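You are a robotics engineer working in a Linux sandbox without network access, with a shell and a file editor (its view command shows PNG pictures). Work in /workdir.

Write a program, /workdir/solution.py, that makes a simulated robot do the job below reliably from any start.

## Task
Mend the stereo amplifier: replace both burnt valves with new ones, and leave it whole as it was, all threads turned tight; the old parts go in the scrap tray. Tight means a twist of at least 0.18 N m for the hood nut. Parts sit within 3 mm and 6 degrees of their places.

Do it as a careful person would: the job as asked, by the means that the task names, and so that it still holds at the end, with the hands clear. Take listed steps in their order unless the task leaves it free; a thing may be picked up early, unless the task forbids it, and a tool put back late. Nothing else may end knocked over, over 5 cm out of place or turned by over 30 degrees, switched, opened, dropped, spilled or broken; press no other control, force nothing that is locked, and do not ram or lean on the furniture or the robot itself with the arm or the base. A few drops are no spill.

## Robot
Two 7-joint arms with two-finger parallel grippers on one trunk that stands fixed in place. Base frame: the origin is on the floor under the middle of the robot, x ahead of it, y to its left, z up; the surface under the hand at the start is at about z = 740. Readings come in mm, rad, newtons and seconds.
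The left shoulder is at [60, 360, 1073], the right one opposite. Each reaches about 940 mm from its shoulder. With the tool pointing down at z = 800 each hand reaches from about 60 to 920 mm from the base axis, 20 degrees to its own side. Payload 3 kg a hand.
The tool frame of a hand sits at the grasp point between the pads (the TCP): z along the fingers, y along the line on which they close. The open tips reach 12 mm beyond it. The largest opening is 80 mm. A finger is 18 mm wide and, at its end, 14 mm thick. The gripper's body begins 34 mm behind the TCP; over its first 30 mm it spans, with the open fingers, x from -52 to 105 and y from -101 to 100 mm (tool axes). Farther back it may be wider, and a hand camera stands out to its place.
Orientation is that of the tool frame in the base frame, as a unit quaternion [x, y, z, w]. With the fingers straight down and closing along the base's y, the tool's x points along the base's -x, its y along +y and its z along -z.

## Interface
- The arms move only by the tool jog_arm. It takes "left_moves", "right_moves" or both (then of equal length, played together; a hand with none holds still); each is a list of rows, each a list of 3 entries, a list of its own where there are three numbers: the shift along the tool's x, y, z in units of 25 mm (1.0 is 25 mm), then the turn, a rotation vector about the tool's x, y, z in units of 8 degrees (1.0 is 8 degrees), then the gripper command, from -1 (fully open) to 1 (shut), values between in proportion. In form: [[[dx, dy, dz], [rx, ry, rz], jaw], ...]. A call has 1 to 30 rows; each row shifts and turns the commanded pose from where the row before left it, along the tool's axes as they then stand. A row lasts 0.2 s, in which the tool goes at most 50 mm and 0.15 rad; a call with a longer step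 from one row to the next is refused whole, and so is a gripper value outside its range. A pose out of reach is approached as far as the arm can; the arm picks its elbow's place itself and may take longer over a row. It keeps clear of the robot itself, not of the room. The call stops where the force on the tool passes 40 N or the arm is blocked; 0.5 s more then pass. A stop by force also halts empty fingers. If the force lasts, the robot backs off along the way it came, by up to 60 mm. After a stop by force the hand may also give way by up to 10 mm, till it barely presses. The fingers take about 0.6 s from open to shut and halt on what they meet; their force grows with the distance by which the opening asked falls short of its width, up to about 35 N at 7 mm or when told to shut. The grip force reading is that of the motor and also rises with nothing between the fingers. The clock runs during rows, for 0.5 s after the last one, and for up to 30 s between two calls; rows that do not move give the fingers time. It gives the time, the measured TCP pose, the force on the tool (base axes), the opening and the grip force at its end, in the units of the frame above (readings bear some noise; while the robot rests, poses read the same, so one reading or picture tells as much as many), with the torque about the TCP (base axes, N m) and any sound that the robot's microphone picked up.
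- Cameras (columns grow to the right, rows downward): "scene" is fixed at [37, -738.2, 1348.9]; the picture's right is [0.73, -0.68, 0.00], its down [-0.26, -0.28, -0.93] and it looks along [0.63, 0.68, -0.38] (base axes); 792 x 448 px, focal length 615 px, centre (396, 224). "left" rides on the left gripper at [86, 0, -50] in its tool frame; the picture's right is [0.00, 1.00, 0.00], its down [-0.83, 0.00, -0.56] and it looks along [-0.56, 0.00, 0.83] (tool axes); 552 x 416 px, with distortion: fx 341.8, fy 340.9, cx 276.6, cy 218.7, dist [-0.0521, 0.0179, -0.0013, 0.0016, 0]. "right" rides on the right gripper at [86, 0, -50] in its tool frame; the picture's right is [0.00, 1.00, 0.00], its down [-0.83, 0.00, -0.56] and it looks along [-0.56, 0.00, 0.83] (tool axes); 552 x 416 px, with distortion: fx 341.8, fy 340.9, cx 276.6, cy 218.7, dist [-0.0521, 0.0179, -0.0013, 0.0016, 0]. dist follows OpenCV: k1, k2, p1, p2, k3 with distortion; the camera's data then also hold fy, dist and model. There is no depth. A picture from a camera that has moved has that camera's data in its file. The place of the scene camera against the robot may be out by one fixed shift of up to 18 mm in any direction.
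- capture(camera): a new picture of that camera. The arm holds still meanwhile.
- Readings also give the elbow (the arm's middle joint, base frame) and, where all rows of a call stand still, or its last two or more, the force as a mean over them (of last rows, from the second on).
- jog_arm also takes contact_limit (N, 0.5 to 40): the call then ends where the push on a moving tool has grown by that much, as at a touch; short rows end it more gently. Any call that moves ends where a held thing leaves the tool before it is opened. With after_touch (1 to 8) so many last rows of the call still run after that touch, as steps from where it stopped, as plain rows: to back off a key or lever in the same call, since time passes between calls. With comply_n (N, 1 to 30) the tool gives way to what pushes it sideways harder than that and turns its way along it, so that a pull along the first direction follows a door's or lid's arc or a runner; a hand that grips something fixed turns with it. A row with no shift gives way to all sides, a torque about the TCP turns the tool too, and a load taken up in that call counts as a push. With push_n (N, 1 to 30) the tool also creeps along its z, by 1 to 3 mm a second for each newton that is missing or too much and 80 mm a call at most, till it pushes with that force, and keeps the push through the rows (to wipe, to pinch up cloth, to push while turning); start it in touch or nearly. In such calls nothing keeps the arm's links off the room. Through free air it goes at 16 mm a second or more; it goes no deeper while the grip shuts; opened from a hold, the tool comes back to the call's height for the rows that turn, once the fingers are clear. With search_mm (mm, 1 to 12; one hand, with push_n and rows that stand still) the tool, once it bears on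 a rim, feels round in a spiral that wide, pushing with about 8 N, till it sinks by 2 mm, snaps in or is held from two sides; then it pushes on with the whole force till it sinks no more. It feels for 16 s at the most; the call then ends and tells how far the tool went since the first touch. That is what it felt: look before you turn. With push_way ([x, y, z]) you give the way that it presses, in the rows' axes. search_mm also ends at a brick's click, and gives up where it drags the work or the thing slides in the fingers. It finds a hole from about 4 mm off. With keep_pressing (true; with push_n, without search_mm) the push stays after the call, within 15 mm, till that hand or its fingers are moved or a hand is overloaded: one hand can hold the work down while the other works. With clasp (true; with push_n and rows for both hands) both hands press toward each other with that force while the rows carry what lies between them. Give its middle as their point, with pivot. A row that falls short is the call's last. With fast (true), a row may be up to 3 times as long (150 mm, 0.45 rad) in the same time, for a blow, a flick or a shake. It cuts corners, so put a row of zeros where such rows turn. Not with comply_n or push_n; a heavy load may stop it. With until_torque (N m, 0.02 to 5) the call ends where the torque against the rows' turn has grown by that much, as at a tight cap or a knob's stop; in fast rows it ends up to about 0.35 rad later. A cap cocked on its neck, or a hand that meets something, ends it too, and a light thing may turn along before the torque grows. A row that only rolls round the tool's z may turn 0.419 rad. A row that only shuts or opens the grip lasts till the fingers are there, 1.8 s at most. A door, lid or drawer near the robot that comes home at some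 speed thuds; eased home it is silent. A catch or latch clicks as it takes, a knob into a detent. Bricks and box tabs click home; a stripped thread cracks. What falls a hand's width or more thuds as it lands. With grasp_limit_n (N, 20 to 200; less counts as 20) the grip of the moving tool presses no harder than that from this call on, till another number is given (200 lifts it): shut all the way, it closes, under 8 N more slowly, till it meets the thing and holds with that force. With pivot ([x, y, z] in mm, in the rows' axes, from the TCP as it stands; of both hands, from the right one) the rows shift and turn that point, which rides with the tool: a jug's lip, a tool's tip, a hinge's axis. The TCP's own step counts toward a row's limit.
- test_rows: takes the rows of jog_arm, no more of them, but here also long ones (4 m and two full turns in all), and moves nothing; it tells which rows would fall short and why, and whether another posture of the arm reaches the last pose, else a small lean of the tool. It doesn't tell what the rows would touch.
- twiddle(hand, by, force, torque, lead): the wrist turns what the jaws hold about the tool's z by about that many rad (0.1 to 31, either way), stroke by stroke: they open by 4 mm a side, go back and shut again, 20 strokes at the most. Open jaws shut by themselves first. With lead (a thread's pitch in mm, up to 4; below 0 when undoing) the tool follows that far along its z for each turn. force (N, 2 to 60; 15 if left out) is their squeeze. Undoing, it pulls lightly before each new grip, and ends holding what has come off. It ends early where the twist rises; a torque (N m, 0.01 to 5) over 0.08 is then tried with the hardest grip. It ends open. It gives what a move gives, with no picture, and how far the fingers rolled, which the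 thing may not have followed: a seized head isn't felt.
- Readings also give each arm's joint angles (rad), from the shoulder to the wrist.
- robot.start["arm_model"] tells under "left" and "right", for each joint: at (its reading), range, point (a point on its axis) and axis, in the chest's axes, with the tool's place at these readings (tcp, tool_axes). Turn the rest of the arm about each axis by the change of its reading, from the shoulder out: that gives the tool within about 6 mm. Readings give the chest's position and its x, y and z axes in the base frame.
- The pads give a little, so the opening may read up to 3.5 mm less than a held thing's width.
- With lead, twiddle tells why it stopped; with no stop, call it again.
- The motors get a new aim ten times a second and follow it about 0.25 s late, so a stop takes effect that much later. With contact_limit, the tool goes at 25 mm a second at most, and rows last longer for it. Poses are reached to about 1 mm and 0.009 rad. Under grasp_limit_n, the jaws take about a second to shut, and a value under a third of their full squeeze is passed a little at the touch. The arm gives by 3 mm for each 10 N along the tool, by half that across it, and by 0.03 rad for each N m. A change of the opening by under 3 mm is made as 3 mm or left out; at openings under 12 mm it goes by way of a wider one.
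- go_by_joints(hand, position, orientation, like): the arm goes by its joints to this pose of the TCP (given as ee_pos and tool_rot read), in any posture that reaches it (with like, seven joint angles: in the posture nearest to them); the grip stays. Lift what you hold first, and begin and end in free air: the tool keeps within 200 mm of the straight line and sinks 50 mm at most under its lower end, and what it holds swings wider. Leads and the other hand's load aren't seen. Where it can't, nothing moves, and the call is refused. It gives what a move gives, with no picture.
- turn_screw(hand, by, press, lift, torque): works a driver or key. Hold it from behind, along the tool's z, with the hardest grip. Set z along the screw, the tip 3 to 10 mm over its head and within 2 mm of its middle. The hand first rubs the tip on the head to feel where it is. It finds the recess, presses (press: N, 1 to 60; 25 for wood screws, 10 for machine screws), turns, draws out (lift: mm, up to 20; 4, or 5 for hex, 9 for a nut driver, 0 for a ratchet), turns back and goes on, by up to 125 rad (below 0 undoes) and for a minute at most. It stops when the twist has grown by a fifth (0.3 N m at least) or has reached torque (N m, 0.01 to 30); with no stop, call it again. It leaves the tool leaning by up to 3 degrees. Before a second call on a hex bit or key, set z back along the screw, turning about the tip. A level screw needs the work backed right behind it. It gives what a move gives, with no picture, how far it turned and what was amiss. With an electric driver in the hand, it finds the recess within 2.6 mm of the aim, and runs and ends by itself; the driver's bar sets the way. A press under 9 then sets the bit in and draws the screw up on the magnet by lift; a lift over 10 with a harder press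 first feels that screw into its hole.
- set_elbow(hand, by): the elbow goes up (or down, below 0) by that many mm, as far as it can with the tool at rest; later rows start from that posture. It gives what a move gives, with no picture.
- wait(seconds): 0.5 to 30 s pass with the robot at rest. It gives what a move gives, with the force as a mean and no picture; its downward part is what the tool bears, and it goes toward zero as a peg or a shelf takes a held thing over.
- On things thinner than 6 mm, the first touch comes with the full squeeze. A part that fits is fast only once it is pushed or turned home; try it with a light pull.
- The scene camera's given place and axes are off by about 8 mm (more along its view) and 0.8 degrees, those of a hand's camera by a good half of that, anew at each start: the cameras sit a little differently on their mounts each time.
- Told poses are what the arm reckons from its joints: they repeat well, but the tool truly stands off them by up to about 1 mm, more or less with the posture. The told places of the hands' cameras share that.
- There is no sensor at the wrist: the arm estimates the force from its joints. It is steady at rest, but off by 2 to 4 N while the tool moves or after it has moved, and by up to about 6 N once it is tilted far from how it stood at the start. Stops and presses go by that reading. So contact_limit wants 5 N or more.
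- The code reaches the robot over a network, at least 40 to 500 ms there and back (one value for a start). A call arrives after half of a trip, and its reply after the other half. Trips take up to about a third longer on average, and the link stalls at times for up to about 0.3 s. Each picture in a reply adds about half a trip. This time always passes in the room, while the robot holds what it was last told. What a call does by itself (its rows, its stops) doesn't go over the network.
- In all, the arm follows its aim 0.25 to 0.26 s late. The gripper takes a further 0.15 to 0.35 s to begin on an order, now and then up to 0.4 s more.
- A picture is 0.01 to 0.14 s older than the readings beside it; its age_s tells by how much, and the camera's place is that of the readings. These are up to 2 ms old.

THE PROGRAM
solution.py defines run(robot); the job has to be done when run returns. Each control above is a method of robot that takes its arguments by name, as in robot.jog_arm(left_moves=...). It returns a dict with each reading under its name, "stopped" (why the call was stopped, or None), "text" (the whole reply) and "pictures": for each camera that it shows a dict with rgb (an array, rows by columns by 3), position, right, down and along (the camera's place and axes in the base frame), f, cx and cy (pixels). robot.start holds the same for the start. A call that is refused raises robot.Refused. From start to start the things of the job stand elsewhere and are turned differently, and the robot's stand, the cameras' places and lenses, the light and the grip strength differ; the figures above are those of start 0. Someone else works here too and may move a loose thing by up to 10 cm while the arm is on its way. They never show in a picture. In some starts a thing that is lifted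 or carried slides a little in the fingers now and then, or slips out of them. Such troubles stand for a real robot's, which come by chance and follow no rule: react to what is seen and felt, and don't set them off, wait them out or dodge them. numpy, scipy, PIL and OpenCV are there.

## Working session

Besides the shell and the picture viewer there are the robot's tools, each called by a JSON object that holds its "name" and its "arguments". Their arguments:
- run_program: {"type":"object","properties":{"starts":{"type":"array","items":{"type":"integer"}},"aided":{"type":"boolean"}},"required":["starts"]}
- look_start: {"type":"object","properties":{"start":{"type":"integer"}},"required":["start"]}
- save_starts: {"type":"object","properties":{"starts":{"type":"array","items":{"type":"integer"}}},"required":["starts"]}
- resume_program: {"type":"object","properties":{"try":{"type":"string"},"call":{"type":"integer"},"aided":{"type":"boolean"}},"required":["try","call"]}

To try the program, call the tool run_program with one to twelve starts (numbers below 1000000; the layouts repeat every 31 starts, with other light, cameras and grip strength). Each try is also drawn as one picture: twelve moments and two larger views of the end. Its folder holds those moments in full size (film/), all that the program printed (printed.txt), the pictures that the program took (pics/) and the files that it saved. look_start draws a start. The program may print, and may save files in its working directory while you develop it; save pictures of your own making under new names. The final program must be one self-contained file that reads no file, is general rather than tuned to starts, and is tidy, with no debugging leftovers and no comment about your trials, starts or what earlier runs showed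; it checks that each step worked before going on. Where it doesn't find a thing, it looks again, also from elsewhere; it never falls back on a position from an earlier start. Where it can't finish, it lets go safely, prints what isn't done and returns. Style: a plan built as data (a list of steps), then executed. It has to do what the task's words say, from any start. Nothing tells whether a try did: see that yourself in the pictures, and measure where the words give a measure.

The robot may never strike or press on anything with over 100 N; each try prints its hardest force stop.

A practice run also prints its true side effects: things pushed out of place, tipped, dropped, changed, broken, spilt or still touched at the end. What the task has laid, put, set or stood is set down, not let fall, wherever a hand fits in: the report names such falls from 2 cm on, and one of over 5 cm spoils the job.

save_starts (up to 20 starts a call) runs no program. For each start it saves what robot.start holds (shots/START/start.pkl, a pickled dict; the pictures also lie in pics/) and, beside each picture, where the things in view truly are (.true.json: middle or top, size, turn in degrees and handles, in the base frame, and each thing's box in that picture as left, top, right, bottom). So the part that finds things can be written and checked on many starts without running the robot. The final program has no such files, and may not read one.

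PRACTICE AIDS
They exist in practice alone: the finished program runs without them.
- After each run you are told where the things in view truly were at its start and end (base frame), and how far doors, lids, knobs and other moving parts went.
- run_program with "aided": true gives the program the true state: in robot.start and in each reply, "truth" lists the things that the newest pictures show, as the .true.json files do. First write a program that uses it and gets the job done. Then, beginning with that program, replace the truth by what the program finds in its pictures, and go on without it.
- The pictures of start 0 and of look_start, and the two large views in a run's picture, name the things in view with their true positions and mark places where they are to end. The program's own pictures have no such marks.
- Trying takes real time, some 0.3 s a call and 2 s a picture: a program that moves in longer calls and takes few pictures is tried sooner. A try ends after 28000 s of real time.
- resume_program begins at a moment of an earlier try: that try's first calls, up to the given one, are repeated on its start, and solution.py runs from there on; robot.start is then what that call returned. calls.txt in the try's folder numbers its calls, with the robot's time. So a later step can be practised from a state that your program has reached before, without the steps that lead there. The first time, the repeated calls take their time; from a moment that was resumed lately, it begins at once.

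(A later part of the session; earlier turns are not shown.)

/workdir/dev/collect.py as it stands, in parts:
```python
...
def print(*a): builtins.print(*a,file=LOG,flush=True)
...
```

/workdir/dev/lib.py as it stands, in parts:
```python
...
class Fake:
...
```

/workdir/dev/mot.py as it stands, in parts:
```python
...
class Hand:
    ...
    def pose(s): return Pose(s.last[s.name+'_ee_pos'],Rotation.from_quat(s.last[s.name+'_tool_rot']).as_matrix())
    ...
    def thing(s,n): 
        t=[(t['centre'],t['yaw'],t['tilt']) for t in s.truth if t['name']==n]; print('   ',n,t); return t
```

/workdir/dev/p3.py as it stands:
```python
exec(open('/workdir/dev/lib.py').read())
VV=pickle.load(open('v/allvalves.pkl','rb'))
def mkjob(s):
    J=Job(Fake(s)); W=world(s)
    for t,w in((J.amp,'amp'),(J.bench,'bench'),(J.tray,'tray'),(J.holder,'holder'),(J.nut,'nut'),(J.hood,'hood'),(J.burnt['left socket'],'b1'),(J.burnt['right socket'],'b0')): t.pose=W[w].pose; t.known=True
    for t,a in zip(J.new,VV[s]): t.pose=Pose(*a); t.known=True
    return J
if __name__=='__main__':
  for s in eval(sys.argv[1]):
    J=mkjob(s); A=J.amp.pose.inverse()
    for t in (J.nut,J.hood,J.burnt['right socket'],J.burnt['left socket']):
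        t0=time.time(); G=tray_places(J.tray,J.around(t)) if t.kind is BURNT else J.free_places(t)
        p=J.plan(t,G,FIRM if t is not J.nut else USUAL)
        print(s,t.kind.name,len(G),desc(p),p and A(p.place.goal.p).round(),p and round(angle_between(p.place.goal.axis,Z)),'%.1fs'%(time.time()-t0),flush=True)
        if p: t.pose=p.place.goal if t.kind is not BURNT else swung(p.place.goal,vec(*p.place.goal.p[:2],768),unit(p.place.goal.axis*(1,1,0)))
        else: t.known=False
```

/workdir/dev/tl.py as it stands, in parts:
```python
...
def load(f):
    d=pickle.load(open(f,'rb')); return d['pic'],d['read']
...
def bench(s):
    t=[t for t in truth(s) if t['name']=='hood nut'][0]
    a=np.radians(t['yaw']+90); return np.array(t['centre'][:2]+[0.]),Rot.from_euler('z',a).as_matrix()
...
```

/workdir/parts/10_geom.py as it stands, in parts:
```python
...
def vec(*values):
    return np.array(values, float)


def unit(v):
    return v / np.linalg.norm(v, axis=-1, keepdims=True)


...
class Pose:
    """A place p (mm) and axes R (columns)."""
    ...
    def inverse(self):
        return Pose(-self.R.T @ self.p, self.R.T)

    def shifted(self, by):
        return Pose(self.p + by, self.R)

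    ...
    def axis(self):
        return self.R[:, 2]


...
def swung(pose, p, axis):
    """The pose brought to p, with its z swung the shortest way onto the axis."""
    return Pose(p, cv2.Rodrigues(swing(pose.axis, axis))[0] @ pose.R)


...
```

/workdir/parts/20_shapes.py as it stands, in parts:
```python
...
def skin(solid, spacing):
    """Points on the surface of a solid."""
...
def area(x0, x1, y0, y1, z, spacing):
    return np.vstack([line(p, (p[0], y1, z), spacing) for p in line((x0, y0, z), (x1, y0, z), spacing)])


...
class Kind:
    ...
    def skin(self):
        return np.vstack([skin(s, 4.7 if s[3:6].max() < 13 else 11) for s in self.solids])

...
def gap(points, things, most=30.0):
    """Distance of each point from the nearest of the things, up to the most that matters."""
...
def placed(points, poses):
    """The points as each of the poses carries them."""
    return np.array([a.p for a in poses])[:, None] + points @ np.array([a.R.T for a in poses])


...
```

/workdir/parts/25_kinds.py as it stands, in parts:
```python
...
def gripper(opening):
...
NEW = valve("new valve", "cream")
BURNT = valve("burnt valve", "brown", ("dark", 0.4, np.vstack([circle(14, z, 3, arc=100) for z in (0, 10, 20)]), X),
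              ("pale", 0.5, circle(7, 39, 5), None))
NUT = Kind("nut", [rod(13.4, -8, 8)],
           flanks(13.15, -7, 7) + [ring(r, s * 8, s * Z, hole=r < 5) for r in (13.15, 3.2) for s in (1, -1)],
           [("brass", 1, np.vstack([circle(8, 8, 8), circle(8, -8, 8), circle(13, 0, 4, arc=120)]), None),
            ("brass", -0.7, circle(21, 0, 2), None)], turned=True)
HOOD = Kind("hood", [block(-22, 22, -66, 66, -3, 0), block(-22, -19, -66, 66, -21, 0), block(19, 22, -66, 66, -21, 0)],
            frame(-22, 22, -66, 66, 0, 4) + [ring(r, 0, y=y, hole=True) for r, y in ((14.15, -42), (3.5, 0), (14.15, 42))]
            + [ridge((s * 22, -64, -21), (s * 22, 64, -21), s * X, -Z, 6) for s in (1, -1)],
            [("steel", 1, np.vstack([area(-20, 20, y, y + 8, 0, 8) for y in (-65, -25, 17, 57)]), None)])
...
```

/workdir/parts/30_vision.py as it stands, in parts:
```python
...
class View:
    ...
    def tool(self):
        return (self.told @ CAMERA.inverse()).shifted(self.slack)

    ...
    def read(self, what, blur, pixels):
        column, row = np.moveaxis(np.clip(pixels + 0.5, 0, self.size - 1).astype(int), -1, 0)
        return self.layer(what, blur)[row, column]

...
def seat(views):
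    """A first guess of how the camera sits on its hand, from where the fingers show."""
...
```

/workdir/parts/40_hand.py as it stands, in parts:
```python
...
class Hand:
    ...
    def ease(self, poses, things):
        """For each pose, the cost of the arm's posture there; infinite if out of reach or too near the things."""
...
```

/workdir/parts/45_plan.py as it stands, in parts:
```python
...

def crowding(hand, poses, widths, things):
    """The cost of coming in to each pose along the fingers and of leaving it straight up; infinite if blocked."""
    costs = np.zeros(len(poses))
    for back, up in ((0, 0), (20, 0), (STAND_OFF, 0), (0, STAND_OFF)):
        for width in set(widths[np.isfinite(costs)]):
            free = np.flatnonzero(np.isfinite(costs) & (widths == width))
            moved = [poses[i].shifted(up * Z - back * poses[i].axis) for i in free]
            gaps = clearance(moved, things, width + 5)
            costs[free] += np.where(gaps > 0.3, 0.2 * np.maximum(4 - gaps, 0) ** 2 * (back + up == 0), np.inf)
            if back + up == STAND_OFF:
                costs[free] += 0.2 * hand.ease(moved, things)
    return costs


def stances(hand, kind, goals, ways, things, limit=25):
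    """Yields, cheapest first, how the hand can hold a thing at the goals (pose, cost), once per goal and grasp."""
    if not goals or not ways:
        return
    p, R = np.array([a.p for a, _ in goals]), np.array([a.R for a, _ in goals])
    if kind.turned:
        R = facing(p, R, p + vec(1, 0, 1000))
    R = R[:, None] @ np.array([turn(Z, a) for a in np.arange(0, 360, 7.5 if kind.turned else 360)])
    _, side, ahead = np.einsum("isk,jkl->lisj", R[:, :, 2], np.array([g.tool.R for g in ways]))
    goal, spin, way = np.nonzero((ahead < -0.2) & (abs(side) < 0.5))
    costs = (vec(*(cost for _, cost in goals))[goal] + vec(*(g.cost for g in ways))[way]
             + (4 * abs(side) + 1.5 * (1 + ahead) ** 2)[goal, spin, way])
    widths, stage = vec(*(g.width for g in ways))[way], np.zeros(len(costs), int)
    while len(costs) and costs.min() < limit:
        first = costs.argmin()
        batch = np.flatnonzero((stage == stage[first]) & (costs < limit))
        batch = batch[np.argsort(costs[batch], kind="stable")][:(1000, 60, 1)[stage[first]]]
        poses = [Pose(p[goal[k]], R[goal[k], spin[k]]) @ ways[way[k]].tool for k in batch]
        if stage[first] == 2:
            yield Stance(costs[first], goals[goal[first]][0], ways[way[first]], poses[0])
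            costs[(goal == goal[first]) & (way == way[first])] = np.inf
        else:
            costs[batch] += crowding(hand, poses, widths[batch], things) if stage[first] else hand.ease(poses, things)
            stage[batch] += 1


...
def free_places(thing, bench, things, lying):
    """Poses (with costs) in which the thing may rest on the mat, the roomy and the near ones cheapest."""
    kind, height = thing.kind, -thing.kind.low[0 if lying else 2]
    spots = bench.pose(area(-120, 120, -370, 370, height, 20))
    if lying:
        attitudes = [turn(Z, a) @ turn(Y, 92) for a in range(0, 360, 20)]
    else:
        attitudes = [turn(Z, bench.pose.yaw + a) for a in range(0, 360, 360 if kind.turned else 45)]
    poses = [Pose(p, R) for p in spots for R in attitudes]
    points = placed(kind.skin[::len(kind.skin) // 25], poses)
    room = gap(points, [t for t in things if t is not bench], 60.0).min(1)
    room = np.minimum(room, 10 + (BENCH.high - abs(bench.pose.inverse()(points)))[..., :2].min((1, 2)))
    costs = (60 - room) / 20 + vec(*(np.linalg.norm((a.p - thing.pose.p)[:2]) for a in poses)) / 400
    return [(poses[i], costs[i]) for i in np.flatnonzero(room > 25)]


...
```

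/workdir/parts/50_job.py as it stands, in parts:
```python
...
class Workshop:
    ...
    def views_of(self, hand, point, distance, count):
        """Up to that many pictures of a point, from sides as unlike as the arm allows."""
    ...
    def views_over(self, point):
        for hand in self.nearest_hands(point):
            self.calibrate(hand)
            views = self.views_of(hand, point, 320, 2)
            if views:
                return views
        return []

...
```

```bash
cd /workdir && python - <<'E'
s=open('parts/45_plan.py').read()
s=s.replace('''            costs[batch] += crowding(hand, poses, widths[batch], things) if stage[first] else hand.ease(poses, things)
            stage[batch] += 1
''','''            costs[batch] += crowding(hand, poses, widths[batch], things) if stage[first] else sift(hand, poses, things)
            stage[batch] += 1
''')
s=s.replace('''def crowding(hand''','''def sift(hand, poses, things):
    """The cost of the arm's posture at each pose; infinite where the gripper plainly runs into something."""
    costs = np.where(gap(placed(gripper(30).skin[::11], poses), things, 1.0).min(1) > 0, 0, np.inf)
    free = np.flatnonzero(costs == 0)
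    if len(free):
        costs[free] = hand.ease([poses[i] for i in free], things)
    return costs


def crowding(hand''')
s=s.replace("np.flatnonzero(room > 25)","np.flatnonzero(room > 17)")
s=s.replace("    costs = (60 - room) / 20 + vec(*(np.linalg.norm((a.p - thing.pose.p)[:2]) for a in poses)) / 400\n",
"""    costs = (60 - room) ** 2 / 800 + vec(*(np.linalg.norm((a.p - thing.pose.p)[:2]) for a in poses)) / 400
    for valve in (t for t in things if t.kind is NEW and not lying):       # leave room for handling the valves
        costs += vec(*(max(1 - np.linalg.norm(a.p - valve.pose.p) / 300, 0) for a in poses))
""")
s=s.replace("area(-120, 120, -370, 370, height, 20)","area(-128, 128, -376, 376, height, 16)")
open('parts/45_plan.py','w').write(s)
E
cat > dev/p4.py <<'E'
__name__='x'
exec(open('/workdir/dev/p3.py').read())
class Refused(Exception): pass
Fake.Refused=Refused
def follow(self,poses,**o):
    self.parked=False; self.aim=self.pose=poses[-1]; STAT['rows']+=len(poses)
    if 'contact_limit' in o and self.load and poses[-1].p[2]<poses[0].p[2] and self.load.kind is not NEW: pass
    self.width=self.opening if self.opening else {NUT:26,HOOD:44}.get(STAT['thing'].kind,28)
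    if self.load: self.load.pose=self.pose@self.hold.tool.inverse()
    return ''
Hand.follow=follow; Hand.reaches=lambda s,p:True; Hand.look=lambda s:None
def tw(self,by,**o):
    self.reply={'fingers rolled':0}; self.load=None
    return 'come off' if by<0 else 'torque asked'
Hand.twiddle=tw
def press(self,f,s): self.reply={'heard':'snap'}; self.follow([self.aim.shifted(-15*Z)])
Hand.press=press
def track(self,thing,views,spread,frame=None):
    if frame is None and thing.kind in(NEW,BURNT) and thing.pose.p[2]<790 and spread is RESTING and STAT.get('laid') is thing:
        thing.pose=swung(thing.pose,vec(*thing.pose.p[:2],768 if thing.kind is BURNT else 763.5),unit(thing.pose.axis*(1,1,0))); STAT['laid']=None
    elif frame is None and STAT.get('laid') is thing: thing.pose=thing.pose.shifted(4.5*Z); STAT['laid']=None
    return True
Job.track=track
def cal(self,h):
    if not h.calibrated:
        h.calibrated=True; n=len(self.views_of(h,self.amp.pose((0,0,90)),240,3))
        if n<3: OUT.append(f'cal {h.name} {n}')
Job.calibrate=cal
def cs(self,h,t,n): t.pose=self.seat(n); self.fitted[n]=t
Job.check_seat=cs
def cp(self,h,goal,things): OUT.append(f'POSTURE {h.name} {h.aim.p.round()} {goal.p.round()}'); h.aim=h.pose=Pose(vec(*goal.p[:2],1048),goal.R)
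Job.change_posture=cp
_ap=Job.approach
def ap(self,h,t,pick):
    STAT['thing']=t; g=pick.grasp.tool; lean=np.degrees(np.arctan2(g.axis[0],-g.axis[2]))
    r=_ap(self,h,t,pick); OUT.append(f'{t.kind.name[:3]}:{h.name[0]}{lean:.0f}/{pick.cost:.1f}'+('' if r else '!')); return r
Job.approach=ap
_ld=Job.lay_down
def ld(self,h,place,base=None):
    STAT['laid']=h.load; OUT.append(f'>{self.amp.pose.inverse()(place.goal.p)[:2].round().astype(int).tolist()}{place.cost:.1f}'); _ld(self,h,place,base)
Job.lay_down=ld
for s in eval(sys.argv[1]):
    J=mkjob(s); OUT=[]; STAT={'rows':0}; t=time.time()
    for side in(1,-1):
        n=len(J.views_over(J.bench.pose((0,260*side,10))))
        if n<2: OUT.append(f'survey {side} {n}')
    for step in PLAN[4:]:
        try: step[1](J,*step[2:])
        except Trouble as e: OUT.append(f'TROUBLE {step[0]}: {e}'); break
    print(s,STAT['rows'],'%.0fs'%(time.time()-t),*OUT,flush=True)
E
export OMP_NUM_THREADS=1; (timeout 560 python dev/p4.py 'range(0,31,2)' > v/p0.txt 2>&1 & timeout 560 python dev/p4.py 'range(1,31,2)' > v/p1.txt 2>&1; wait); cat v/p0.txt v/p1.txt
```

```text
0 1090 71s nut:l0/0.1 >[-65, 192]1.7 hoo:l0/0.0 >[-65, 368]2.5 bur:r45/0.5 >[25, -269]2.8 bur:r30/1.0 >[-11, -270]5.1 new:l-90/0.7 >[95, 336]5.8 new:l45/1.5 new:l-90/1.3 >[95, 336]4.9 new:l45/1.6 hoo:l0/0.8 nut:l0/0.1
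2 1037 56s nut:r0/0.1 >[159, -192]0.7 hoo:r0/0.0 >[175, -336]1.7 bur:r45/0.6 >[24, -304]2.2 bur:r15/0.2 >[21, -256]3.0 new:l-105/0.4 >[-49, 368]3.2 new:r45/1.0 POSTURE right [497. 367. 821.] [555. -42. 871.] new:l90/6.6 >[127, 240]9.0 new:l45/1.2 hoo:r0/0.8 nut:r0/0.1
4 498 64s nut:r0/0.1 >[159, -192]0.7 hoo:r0/0.0 >[175, -336]1.7 bur:r45/0.5 >[24, -256]2.1 bur:r15/0.2 >[15, -316]3.4 POSTURE right [ 661. -464.  835.] [584. 215. 810.] TROUBLE plug a new valve into the right socket: the right hand did not get to its goal: there is no clear way
6 882 44s nut:r0/0.1 >[159, -192]0.7 hoo:r0/0.0 >[175, -336]1.7 bur:r45/0.5 >[24, -304]2.1 bur:r15/0.2 >[15, -244]3.4 new:r55/2.2 new:l45/2.3 hoo:r0/0.8 nut:r0/0.1
8 937 67s nut:r0/0.1 >[-65, -176]1.8 hoo:r0/0.0 >[143, -336]3.0 bur:r45/0.5 >[21, -316]2.6 bur:r30/0.7 >[15, -244]3.8 new:l0/0.2 new:l90/4.0 >[111, 368]6.4 new:l45/1.3 hoo:r0/1.4 nut:r0/0.1
10 892 63s nut:r0/0.1 >[143, -288]1.7 hoo:l0/0.0 >[127, 368]2.4 bur:r45/0.5 >[21, -316]2.6 bur:r30/0.8 >[15, -244]3.9 new:r45/2.4 new:l55/2.3 hoo:l0/0.8 nut:r0/0.6
12 997 56s nut:r0/0.1 >[159, -240]0.8 hoo:r0/0.0 >[159, -368]1.9 bur:r45/0.5 >[24, -304]2.2 bur:r-15/0.2 >[15, -244]3.5 new:l-105/0.7 >[-65, 272]5.2 new:l45/2.0 new:l90/4.6 >[111, 320]6.8 new:l45/1.2 hoo:r0/0.8 nut:r0/0.1
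14 494 31s nut:r0/0.1 >[159, -192]0.7 hoo:r0/0.0 >[175, -336]1.8 bur:r45/0.5 >[24, -304]2.1 bur:r-15/0.2 >[15, -244]3.3 POSTURE right [ 661. -192.  835.] [443. 295. 785.] TROUBLE plug a new valve into the right socket: the right hand did not get to its goal: there is no clear way
16 945 49s nut:r0/0.1 >[175, -176]0.7 hoo:r0/0.0 >[175, -320]1.8 bur:r45/0.7 >[24, -304]2.3 bur:r15/0.2 >[21, -256]3.0 new:l45/0.6 new:l90/4.5 >[143, 224]6.9 new:l45/1.1 hoo:r0/0.9 nut:r0/0.1
18 1021 49s nut:r0/0.1 >[175, -176]0.9 hoo:r0/0.0 >[175, -320]2.0 bur:r45/0.7 >[24, -304]2.3 bur:r15/0.3 >[21, -256]3.1 new:r90/0.4 >[-65, 368]2.9 new:r45/0.7 new:r-105/4.1 >[-65, 352]7.4 cal left 0 new:l45/0.9 hoo:r0/1.0 nut:r0/0.3
1 962 74s nut:r0/0.1 >[159, -192]0.7 hoo:r0/0.0 >[175, -336]1.7 bur:r45/0.5 >[24, -256]2.1 bur:r15/0.2 >[15, -316]3.4 new:r45/2.3 new:l-90/0.1 >[-49, 368]2.4 new:l45/1.1 hoo:r0/0.8 nut:r0/0.1
3 942 40s nut:r0/0.1 >[159, -192]0.7 hoo:r0/0.0 >[175, -336]1.7 bur:r45/0.5 >[24, -304]2.1 bur:r-15/0.2 >[15, -244]3.3 new:l45/3.2 new:l75/6.7 >[127, 240]9.1 new:l45/1.3 hoo:r0/0.8 nut:r0/0.1
5 952 34s nut:r0/0.1 >[159, -192]0.7 hoo:r0/0.0 >[175, -336]1.8 bur:r45/0.5 >[24, -304]2.1 bur:r15/0.2 >[15, -244]3.3 new:l45/2.6 new:l90/0.4 >[-33, 368]2.6 new:l45/1.0 hoo:r0/0.8 nut:r0/0.1
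7 1036 72s nut:r0/0.1 >[159, -192]0.7 hoo:r0/0.0 >[175, -336]1.7 bur:r45/0.5 >[24, -304]2.1 bur:r15/0.2 >[15, -244]3.4 new:l-105/0.4 >[-65, 368]3.5 new:r45/1.6 POSTURE right [581. 317. 821.] [655. -92. 871.] new:l-90/0.1 >[-49, 368]2.5 new:l45/1.1 hoo:r0/0.8 nut:r0/0.1
9 519 45s nut:r0/0.1 >[-65, -176]1.8 hoo:r0/0.0 >[143, -336]3.0 bur:r45/0.5 >[21, -316]2.6 bur:r30/0.7 >[15, -244]3.8 POSTURE right [ 744. -242.  841.] [642. 196. 804.] TROUBLE plug a new valve into the right socket: the right hand did not get to its goal: there is no clear way
11 483 50s nut:r0/0.1 >[159, -192]0.7 hoo:r0/0.0 >[175, -336]1.7 bur:r45/0.5 >[24, -304]2.1 bur:r15/0.2 >[15, -244]3.4 POSTURE right [ 711. -292.  835.] [565. 293. 803.] TROUBLE plug a new valve into the right socket: the right hand did not get to its goal: there is no clear way
13 511 34s nut:r0/0.1 >[159, -192]0.7 hoo:r0/0.0 >[175, -336]1.7 bur:r45/0.6 >[24, -304]2.2 bur:r15/0.2 >[21, -256]3.0 POSTURE right [ 579. -304.  815.] [512. 283. 811.] TROUBLE plug a new valve into the right socket: the right hand did not get to its goal: there is no clear way
15 1037 74s nut:r0/0.1 >[159, -192]0.7 hoo:r0/0.0 >[175, -336]1.7 bur:r45/0.5 >[24, -304]2.1 bur:r15/0.2 >[15, -244]3.4 new:l90/0.1 >[-65, 336]3.4 new:r45/1.2 new:l-90/0.3 >[-49, 368]2.8 new:l45/1.1 hoo:r0/0.8 nut:r0/0.1
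17 960 40s nut:r0/0.1 >[-65, -176]1.8 hoo:l0/0.0 >[127, 368]2.4 bur:r45/0.5 >[21, -316]2.6 bur:r30/0.6 >[15, -244]3.7 new:l45/2.9 new:l-75/2.5 >[127, 208]5.3 new:l45/1.5 hoo:l0/0.8 nut:l0/0.1
19 928 46s nut:r0/0.1 >[159, -192]0.7 hoo:r0/0.0 >[175, -336]1.7 bur:r45/0.5 >[24, -304]2.1 bur:r15/0.5 >[15, -244]3.6 POSTURE left [ 380.  400. 1080.] [671. 333. 804.] new:l45/2.5 new:l-75/0.7 >[-65, 368]3.0 new:l45/1.1 hoo:r0/0.8 nut:r0/0.1
```

```bash
cd /workdir && ls && wc -l parts/*.py && cat parts/10_geom.py parts/20_shapes.py
```

```text
dev
parts
pics
runs
shots
solution.py
start0
v
  142 parts/10_geom.py
  115 parts/20_shapes.py
   66 parts/25_kinds.py
  234 parts/30_vision.py
  105 parts/40_hand.py
  143 parts/45_plan.py
  217 parts/50_job.py
  322 parts/60_steps.py
 1344 total
from collections import namedtuple
from functools import cache, cached_property
from itertools import islice

import cv2
import numpy as np
from scipy.spatial.transform import Rotation


# ---------------------------------------------------------------- geometry

X, Y, Z = np.eye(3)
DOWN = np.diag([-1.0, 1.0, -1.0])          # fingers down, closing along y


def vec(*values):
    return np.array(values, float)


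def unit(v):
    return v / np.linalg.norm(v, axis=-1, keepdims=True)


def turn(axis, degrees):
    return Rotation.from_rotvec(np.radians(degrees) * np.asarray(axis, float)).as_matrix()


def angle_between(a, b):
    return np.degrees(np.arccos(np.clip(np.dot(unit(a), unit(b)), -1, 1)))


def swing(a, b):
    """Rotation vector of the shortest turn from direction a to direction b."""
    axis = np.cross(a, b)
    size = np.linalg.norm(axis)
    return axis / size * np.arctan2(size, np.dot(a, b)) if size > 1e-9 else np.zeros(3)


class Pose:
    """A place p (mm) and axes R (columns)."""

    def __init__(self, p=(0, 0, 0), R=np.eye(3)):
        self.p, self.R = np.array(p, float), np.array(R, float)

    def __matmul__(self, other):
        return Pose(self.p + self.R @ other.p, self.R @ other.R)

    def __call__(self, points):
        return np.asarray(points, float) @ self.R.T + self.p

    def inverse(self):
        return Pose(-self.R.T @ self.p, self.R.T)

    def shifted(self, by):
        return Pose(self.p + by, self.R)

    def nudged(self, six):
        """Shifted (mm) and turned (degrees) along its own axes."""
        return self @ Pose(six[:3], cv2.Rodrigues(np.radians(six[3:6]))[0])

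    @property
    def yaw(self):
        return np.degrees(np.arctan2(self.R[1, 0], self.R[0, 0]))

    @property
    def axis(self):
        return self.R[:, 2]


def apart(a, b):
    """How far two poses differ, in mm and in degrees."""
    return np.linalg.norm(a.p - b.p), np.degrees(Rotation.from_matrix(a.R.T @ b.R).magnitude())


def swung(pose, p, axis):
    """The pose brought to p, with its z swung the shortest way onto the axis."""
    return Pose(p, cv2.Rodrigues(swing(pose.axis, axis))[0] @ pose.R)


def roll_between(a, b):
    """The roll about the tool's z (rad) that is left when a's z has been swung onto b's."""
    rest = swung(a, a.p, b.axis).R.T @ b.R
    return np.arctan2(rest[1, 0], rest[0, 0])


def sweep(a, b, step, roll=None, turn_step=0.14):
    """Poses on the straight way from a to b, b included; roll picks the way round."""
    tip = swing(a.axis, b.axis)
    roll = roll_between(a, b) if roll is None else roll
    count = max(1, int(np.ceil(max(np.linalg.norm(b.p - a.p) / step,
                                   np.hypot(np.linalg.norm(tip), roll) / turn_step))))
    return [Pose(a.p + t * (b.p - a.p), cv2.Rodrigues(t * tip)[0] @ a.R @ cv2.Rodrigues(t * roll * Z)[0])
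            for t in np.arange(1, count + 1) / count]


class Chain:
    """Kinematics of one arm, for many poses at a time."""

    REST = vec(0, 0.2, 0, 1.9, 0, 1.1, 0)

    def __init__(self, model, chest):
        self.at, self.limits = np.array(model["at"]), np.array(model["range"])
        self.points, self.axes = chest(model["point"]), unit(np.array(model["axis"]) @ chest.R.T)
        self.tool = chest @ Pose(model["tcp"], Rotation.from_matrix(np.array(model["tool_axes"]).T).as_matrix())
        self.shoulder = self.points[0]
        self.sense = np.sign(self.axes[6] @ self.tool.axis)      # of the last joint, per roll of the tool
        self.cross = [np.cross(np.eye(3), a) for a in self.axes]

    def forward(self, q):
        R, t = np.tile(np.eye(3), (len(q), 1, 1)), np.zeros((len(q), 3))
        points, axes = [], []
        for point, axis, K, a in zip(self.points, self.axes, self.cross, (q - self.at).T):
            points.append(R @ point + t)
            axes.append(R @ axis)
            R = R @ (np.eye(3) + np.sin(a)[:, None, None] * K + (1 - np.cos(a))[:, None, None] * (K @ K))
            t = points[-1] - R @ point
        return R @ self.tool.p + t, R @ self.tool.R, np.stack(points, 1), np.stack(axes, 1)

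    def solve(self, poses):
        """Joint angles, reachability with room to spare, and joint places for each pose."""
        p, R = np.array([a.p for a in poses]), np.array([a.R for a in poses])
        rest = np.tile(self.REST, (len(p), 1))
        way = p - 200 * R[:, :, 2] - self.shoulder
        rest[:, 0] = 0.6 * np.arctan2(way[:, 1], way[:, 0]) * self.axes[0, 2]
        q = rest.copy()
        for i in range(30):
            here, axes_here, points, axes = self.forward(q)
            roll = np.arctan2(np.sum(axes_here[:, :, 1] * R[:, :, 0], 1), np.sum(axes_here[:, :, 0] * R[:, :, 0], 1))
            error = np.hstack([(p - here) / 400, np.cross(axes_here[:, :, 2], R[:, :, 2])])
            J = np.concatenate([np.cross(axes, here[:, None] - points) / 400, axes], 2)[:, :6]
            J[:, :, 3:] -= np.sum(J[:, :, 3:] * axes_here[:, None, :, 2], 2, keepdims=True) * axes_here[:, None, :, 2]
            pull = (rest - q)[:, :6] * vec(0.3, 0, 0.3, 0, 0.1, 0) * (i < 24)
            error_left = error - np.einsum("nij,ni->nj", J, pull)
            push = np.linalg.solve(J.transpose(0, 2, 1) @ J + 2e-3 * np.eye(6), error_left[..., None])
            q[:, :6] = np.clip(q[:, :6] + np.clip((J @ push)[..., 0] + pull, -0.35, 0.35),
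                               self.limits[:6, 0] + 0.08, self.limits[:6, 1] - 0.08)
            q[:, 3] = np.maximum(q[:, 3], 0.68)
            q[:, 6] += self.sense * roll
        middle, half = self.limits[6].mean(), np.ptp(self.limits[6]) / 2
        q[:, 6] = (q[:, 6] - middle + np.pi) % (2 * np.pi) - np.pi + middle
        reached = (np.linalg.norm(error, axis=1) < 0.004) & (abs(q[:, 6] - middle) < half - 0.15)
        return q, reached, points


# ---------------------------------------------------------------- shapes
# A kind of thing has solids (for clearance and for what hides what), edges and colour patches.

def block(x0, x1, y0, y1, z0, z1, corner=0):
    return [(x0 + x1) / 2, (y0 + y1) / 2, (z0 + z1) / 2, abs(x1 - x0) / 2, abs(y1 - y0) / 2, abs(z1 - z0) / 2, corner]


def rod(r, z0, z1, x=0, y=0):
    return block(x - r, x + r, y - r, y + r, z0, z1, r)


def skin(solid, spacing):
    """Points on the surface of a solid."""
    middle, half, corner = solid[:3], solid[3:6], solid[6]
    ticks = [np.linspace(-h, h, int(np.ceil(2 * h / spacing)) + 1) for h in half]
    points = np.stack(np.meshgrid(*ticks), -1).reshape(-1, 3)
    points = points[(abs(points) > half - 1e-6).any(1)]
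    out = np.sign(points[:, :2]) * np.maximum(abs(points[:, :2]) - half[:2] + corner, 0)
    size = np.linalg.norm(out, axis=1, keepdims=True) + 1e-9
    points[:, :2] -= out * np.maximum(1 - corner / size, 0)
    return points + middle


def marks(points, tangents, face, other, radius=0):
    """Edge marks: place, direction, the normals of the two faces that meet there, and a flank's radius."""
    return np.hstack([np.broadcast_to(a, points.shape) for a in (points, tangents, face, other)]
                     + [np.full((len(points), 1), radius)])


def line(a, b, spacing):
    a, b = vec(*a), vec(*b)
    count = max(1, round(np.linalg.norm(b - a) / spacing))
    return a + (np.arange(count)[:, None] + 0.5) / count * (b - a)


def circle(r, z, count, x=0, y=0, arc=360):
    angles = np.radians(((np.arange(count) + 0.5) / count - 0.5) * arc)
    return np.c_[x + r * np.cos(angles), y + r * np.sin(angles), np.full(count, z)]


def area(x0, x1, y0, y1, z, spacing):
    return np.vstack([line(p, (p[0], y1, z), spacing) for p in line((x0, y0, z), (x1, y0, z), spacing)])


def ridge(a, b, face, other=None, spacing=5):
    return marks(line(a, b, spacing), unit(vec(*b) - a), face, face if other is None else other)


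def frame(x0, x1, y0, y1, z, spacing, inset=2, face=Z):
    """The four sides of a level rectangle."""
    return ([ridge((x, y0 + inset, z), (x, y1 - inset, z), face, side, spacing) for x, side in ((x0, -X), (x1, X))]
            + [ridge((x0 + inset, y, z), (x1 - inset, y, z), face, side, spacing) for y, side in ((y0, -Y), (y1, Y))])


def ring(r, z, face=Z, x=0, y=0, hole=False, count=20):
    out = circle(1, 0, count)
    return marks(circle(r, z, count, x, y), np.cross(Z, out), face, face if hole else out)


def flanks(r, z0, z1, spacing=3):
    """The outline of a turned thing, whose x is taken toward the camera."""
    return [marks(line((0, s * r, z0), (0, s * r, z1), spacing), Z, X, X, r) for s in (1, -1)]


class Kind:
    def __init__(self, name, solids, edges=(), patches=(), turned=False):
        self.name, self.solids, self.turned = name, np.array(solids, float), turned
        self.edges, self.patches = np.vstack(edges) if edges else None, patches
        self.anchor = patches[0][2].mean(0) * (Z if turned else 1) if patches else np.zeros(3)
        self.low = (self.solids[:, :3] - self.solids[:, 3:6]).min(0)
        self.high = (self.solids[:, :3] + self.solids[:, 3:6]).max(0)

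    @cached_property
    def skin(self):
        return np.vstack([skin(s, 4.7 if s[3:6].max() < 13 else 11) for s in self.solids])

    def distance(self, points):
        corner = self.solids[:, 6]
        q = abs(points[:, None] - self.solids[:, :3]) - self.solids[:, 3:6]
        x, y, z = q[..., 0] + corner, q[..., 1] + corner, q[..., 2]
        flat = np.hypot(np.maximum(x, 0), np.maximum(y, 0)) + np.minimum(np.maximum(x, y), 0) - corner
        return (np.hypot(np.maximum(flat, 0), np.maximum(z, 0)) + np.minimum(np.maximum(flat, z), 0)).min(1)


class Thing:
    def __init__(self, kind, pose=None):
        self.kind, self.pose, self.known = kind, pose, pose is not None

    def off(self, goal):
        """How far it is from the goal, in mm and in degrees."""
        return apart(self.pose, swung(self.pose, goal.p, goal.axis) if self.kind.turned else goal)


def gap(points, things, most=30.0):
    """Distance of each point from the nearest of the things, up to the most that matters."""
    gaps = np.full(points.shape[:-1], most)
    for thing in things:
        local = (points - thing.pose.p) @ thing.pose.R
        near = ((local > thing.kind.low - most) & (local < thing.kind.high + most)).all(-1)
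        gaps[near] = np.minimum(gaps[near], thing.kind.distance(local[near]))
    return gaps


def placed(points, poses):
    """The points as each of the poses carries them."""
    return np.array([a.p for a in poses])[:, None] + points @ np.array([a.R.T for a in poses])


def tops(points, things):
    """The highest surface over or just under each of the points."""
    columns = points[:, None] + np.arange(140, -13, -2)[:, None] * Z
    inside = gap(columns, things, 2.0) < 1
    return columns[np.arange(len(points)), inside.argmax(1)][inside.any(1)]
```

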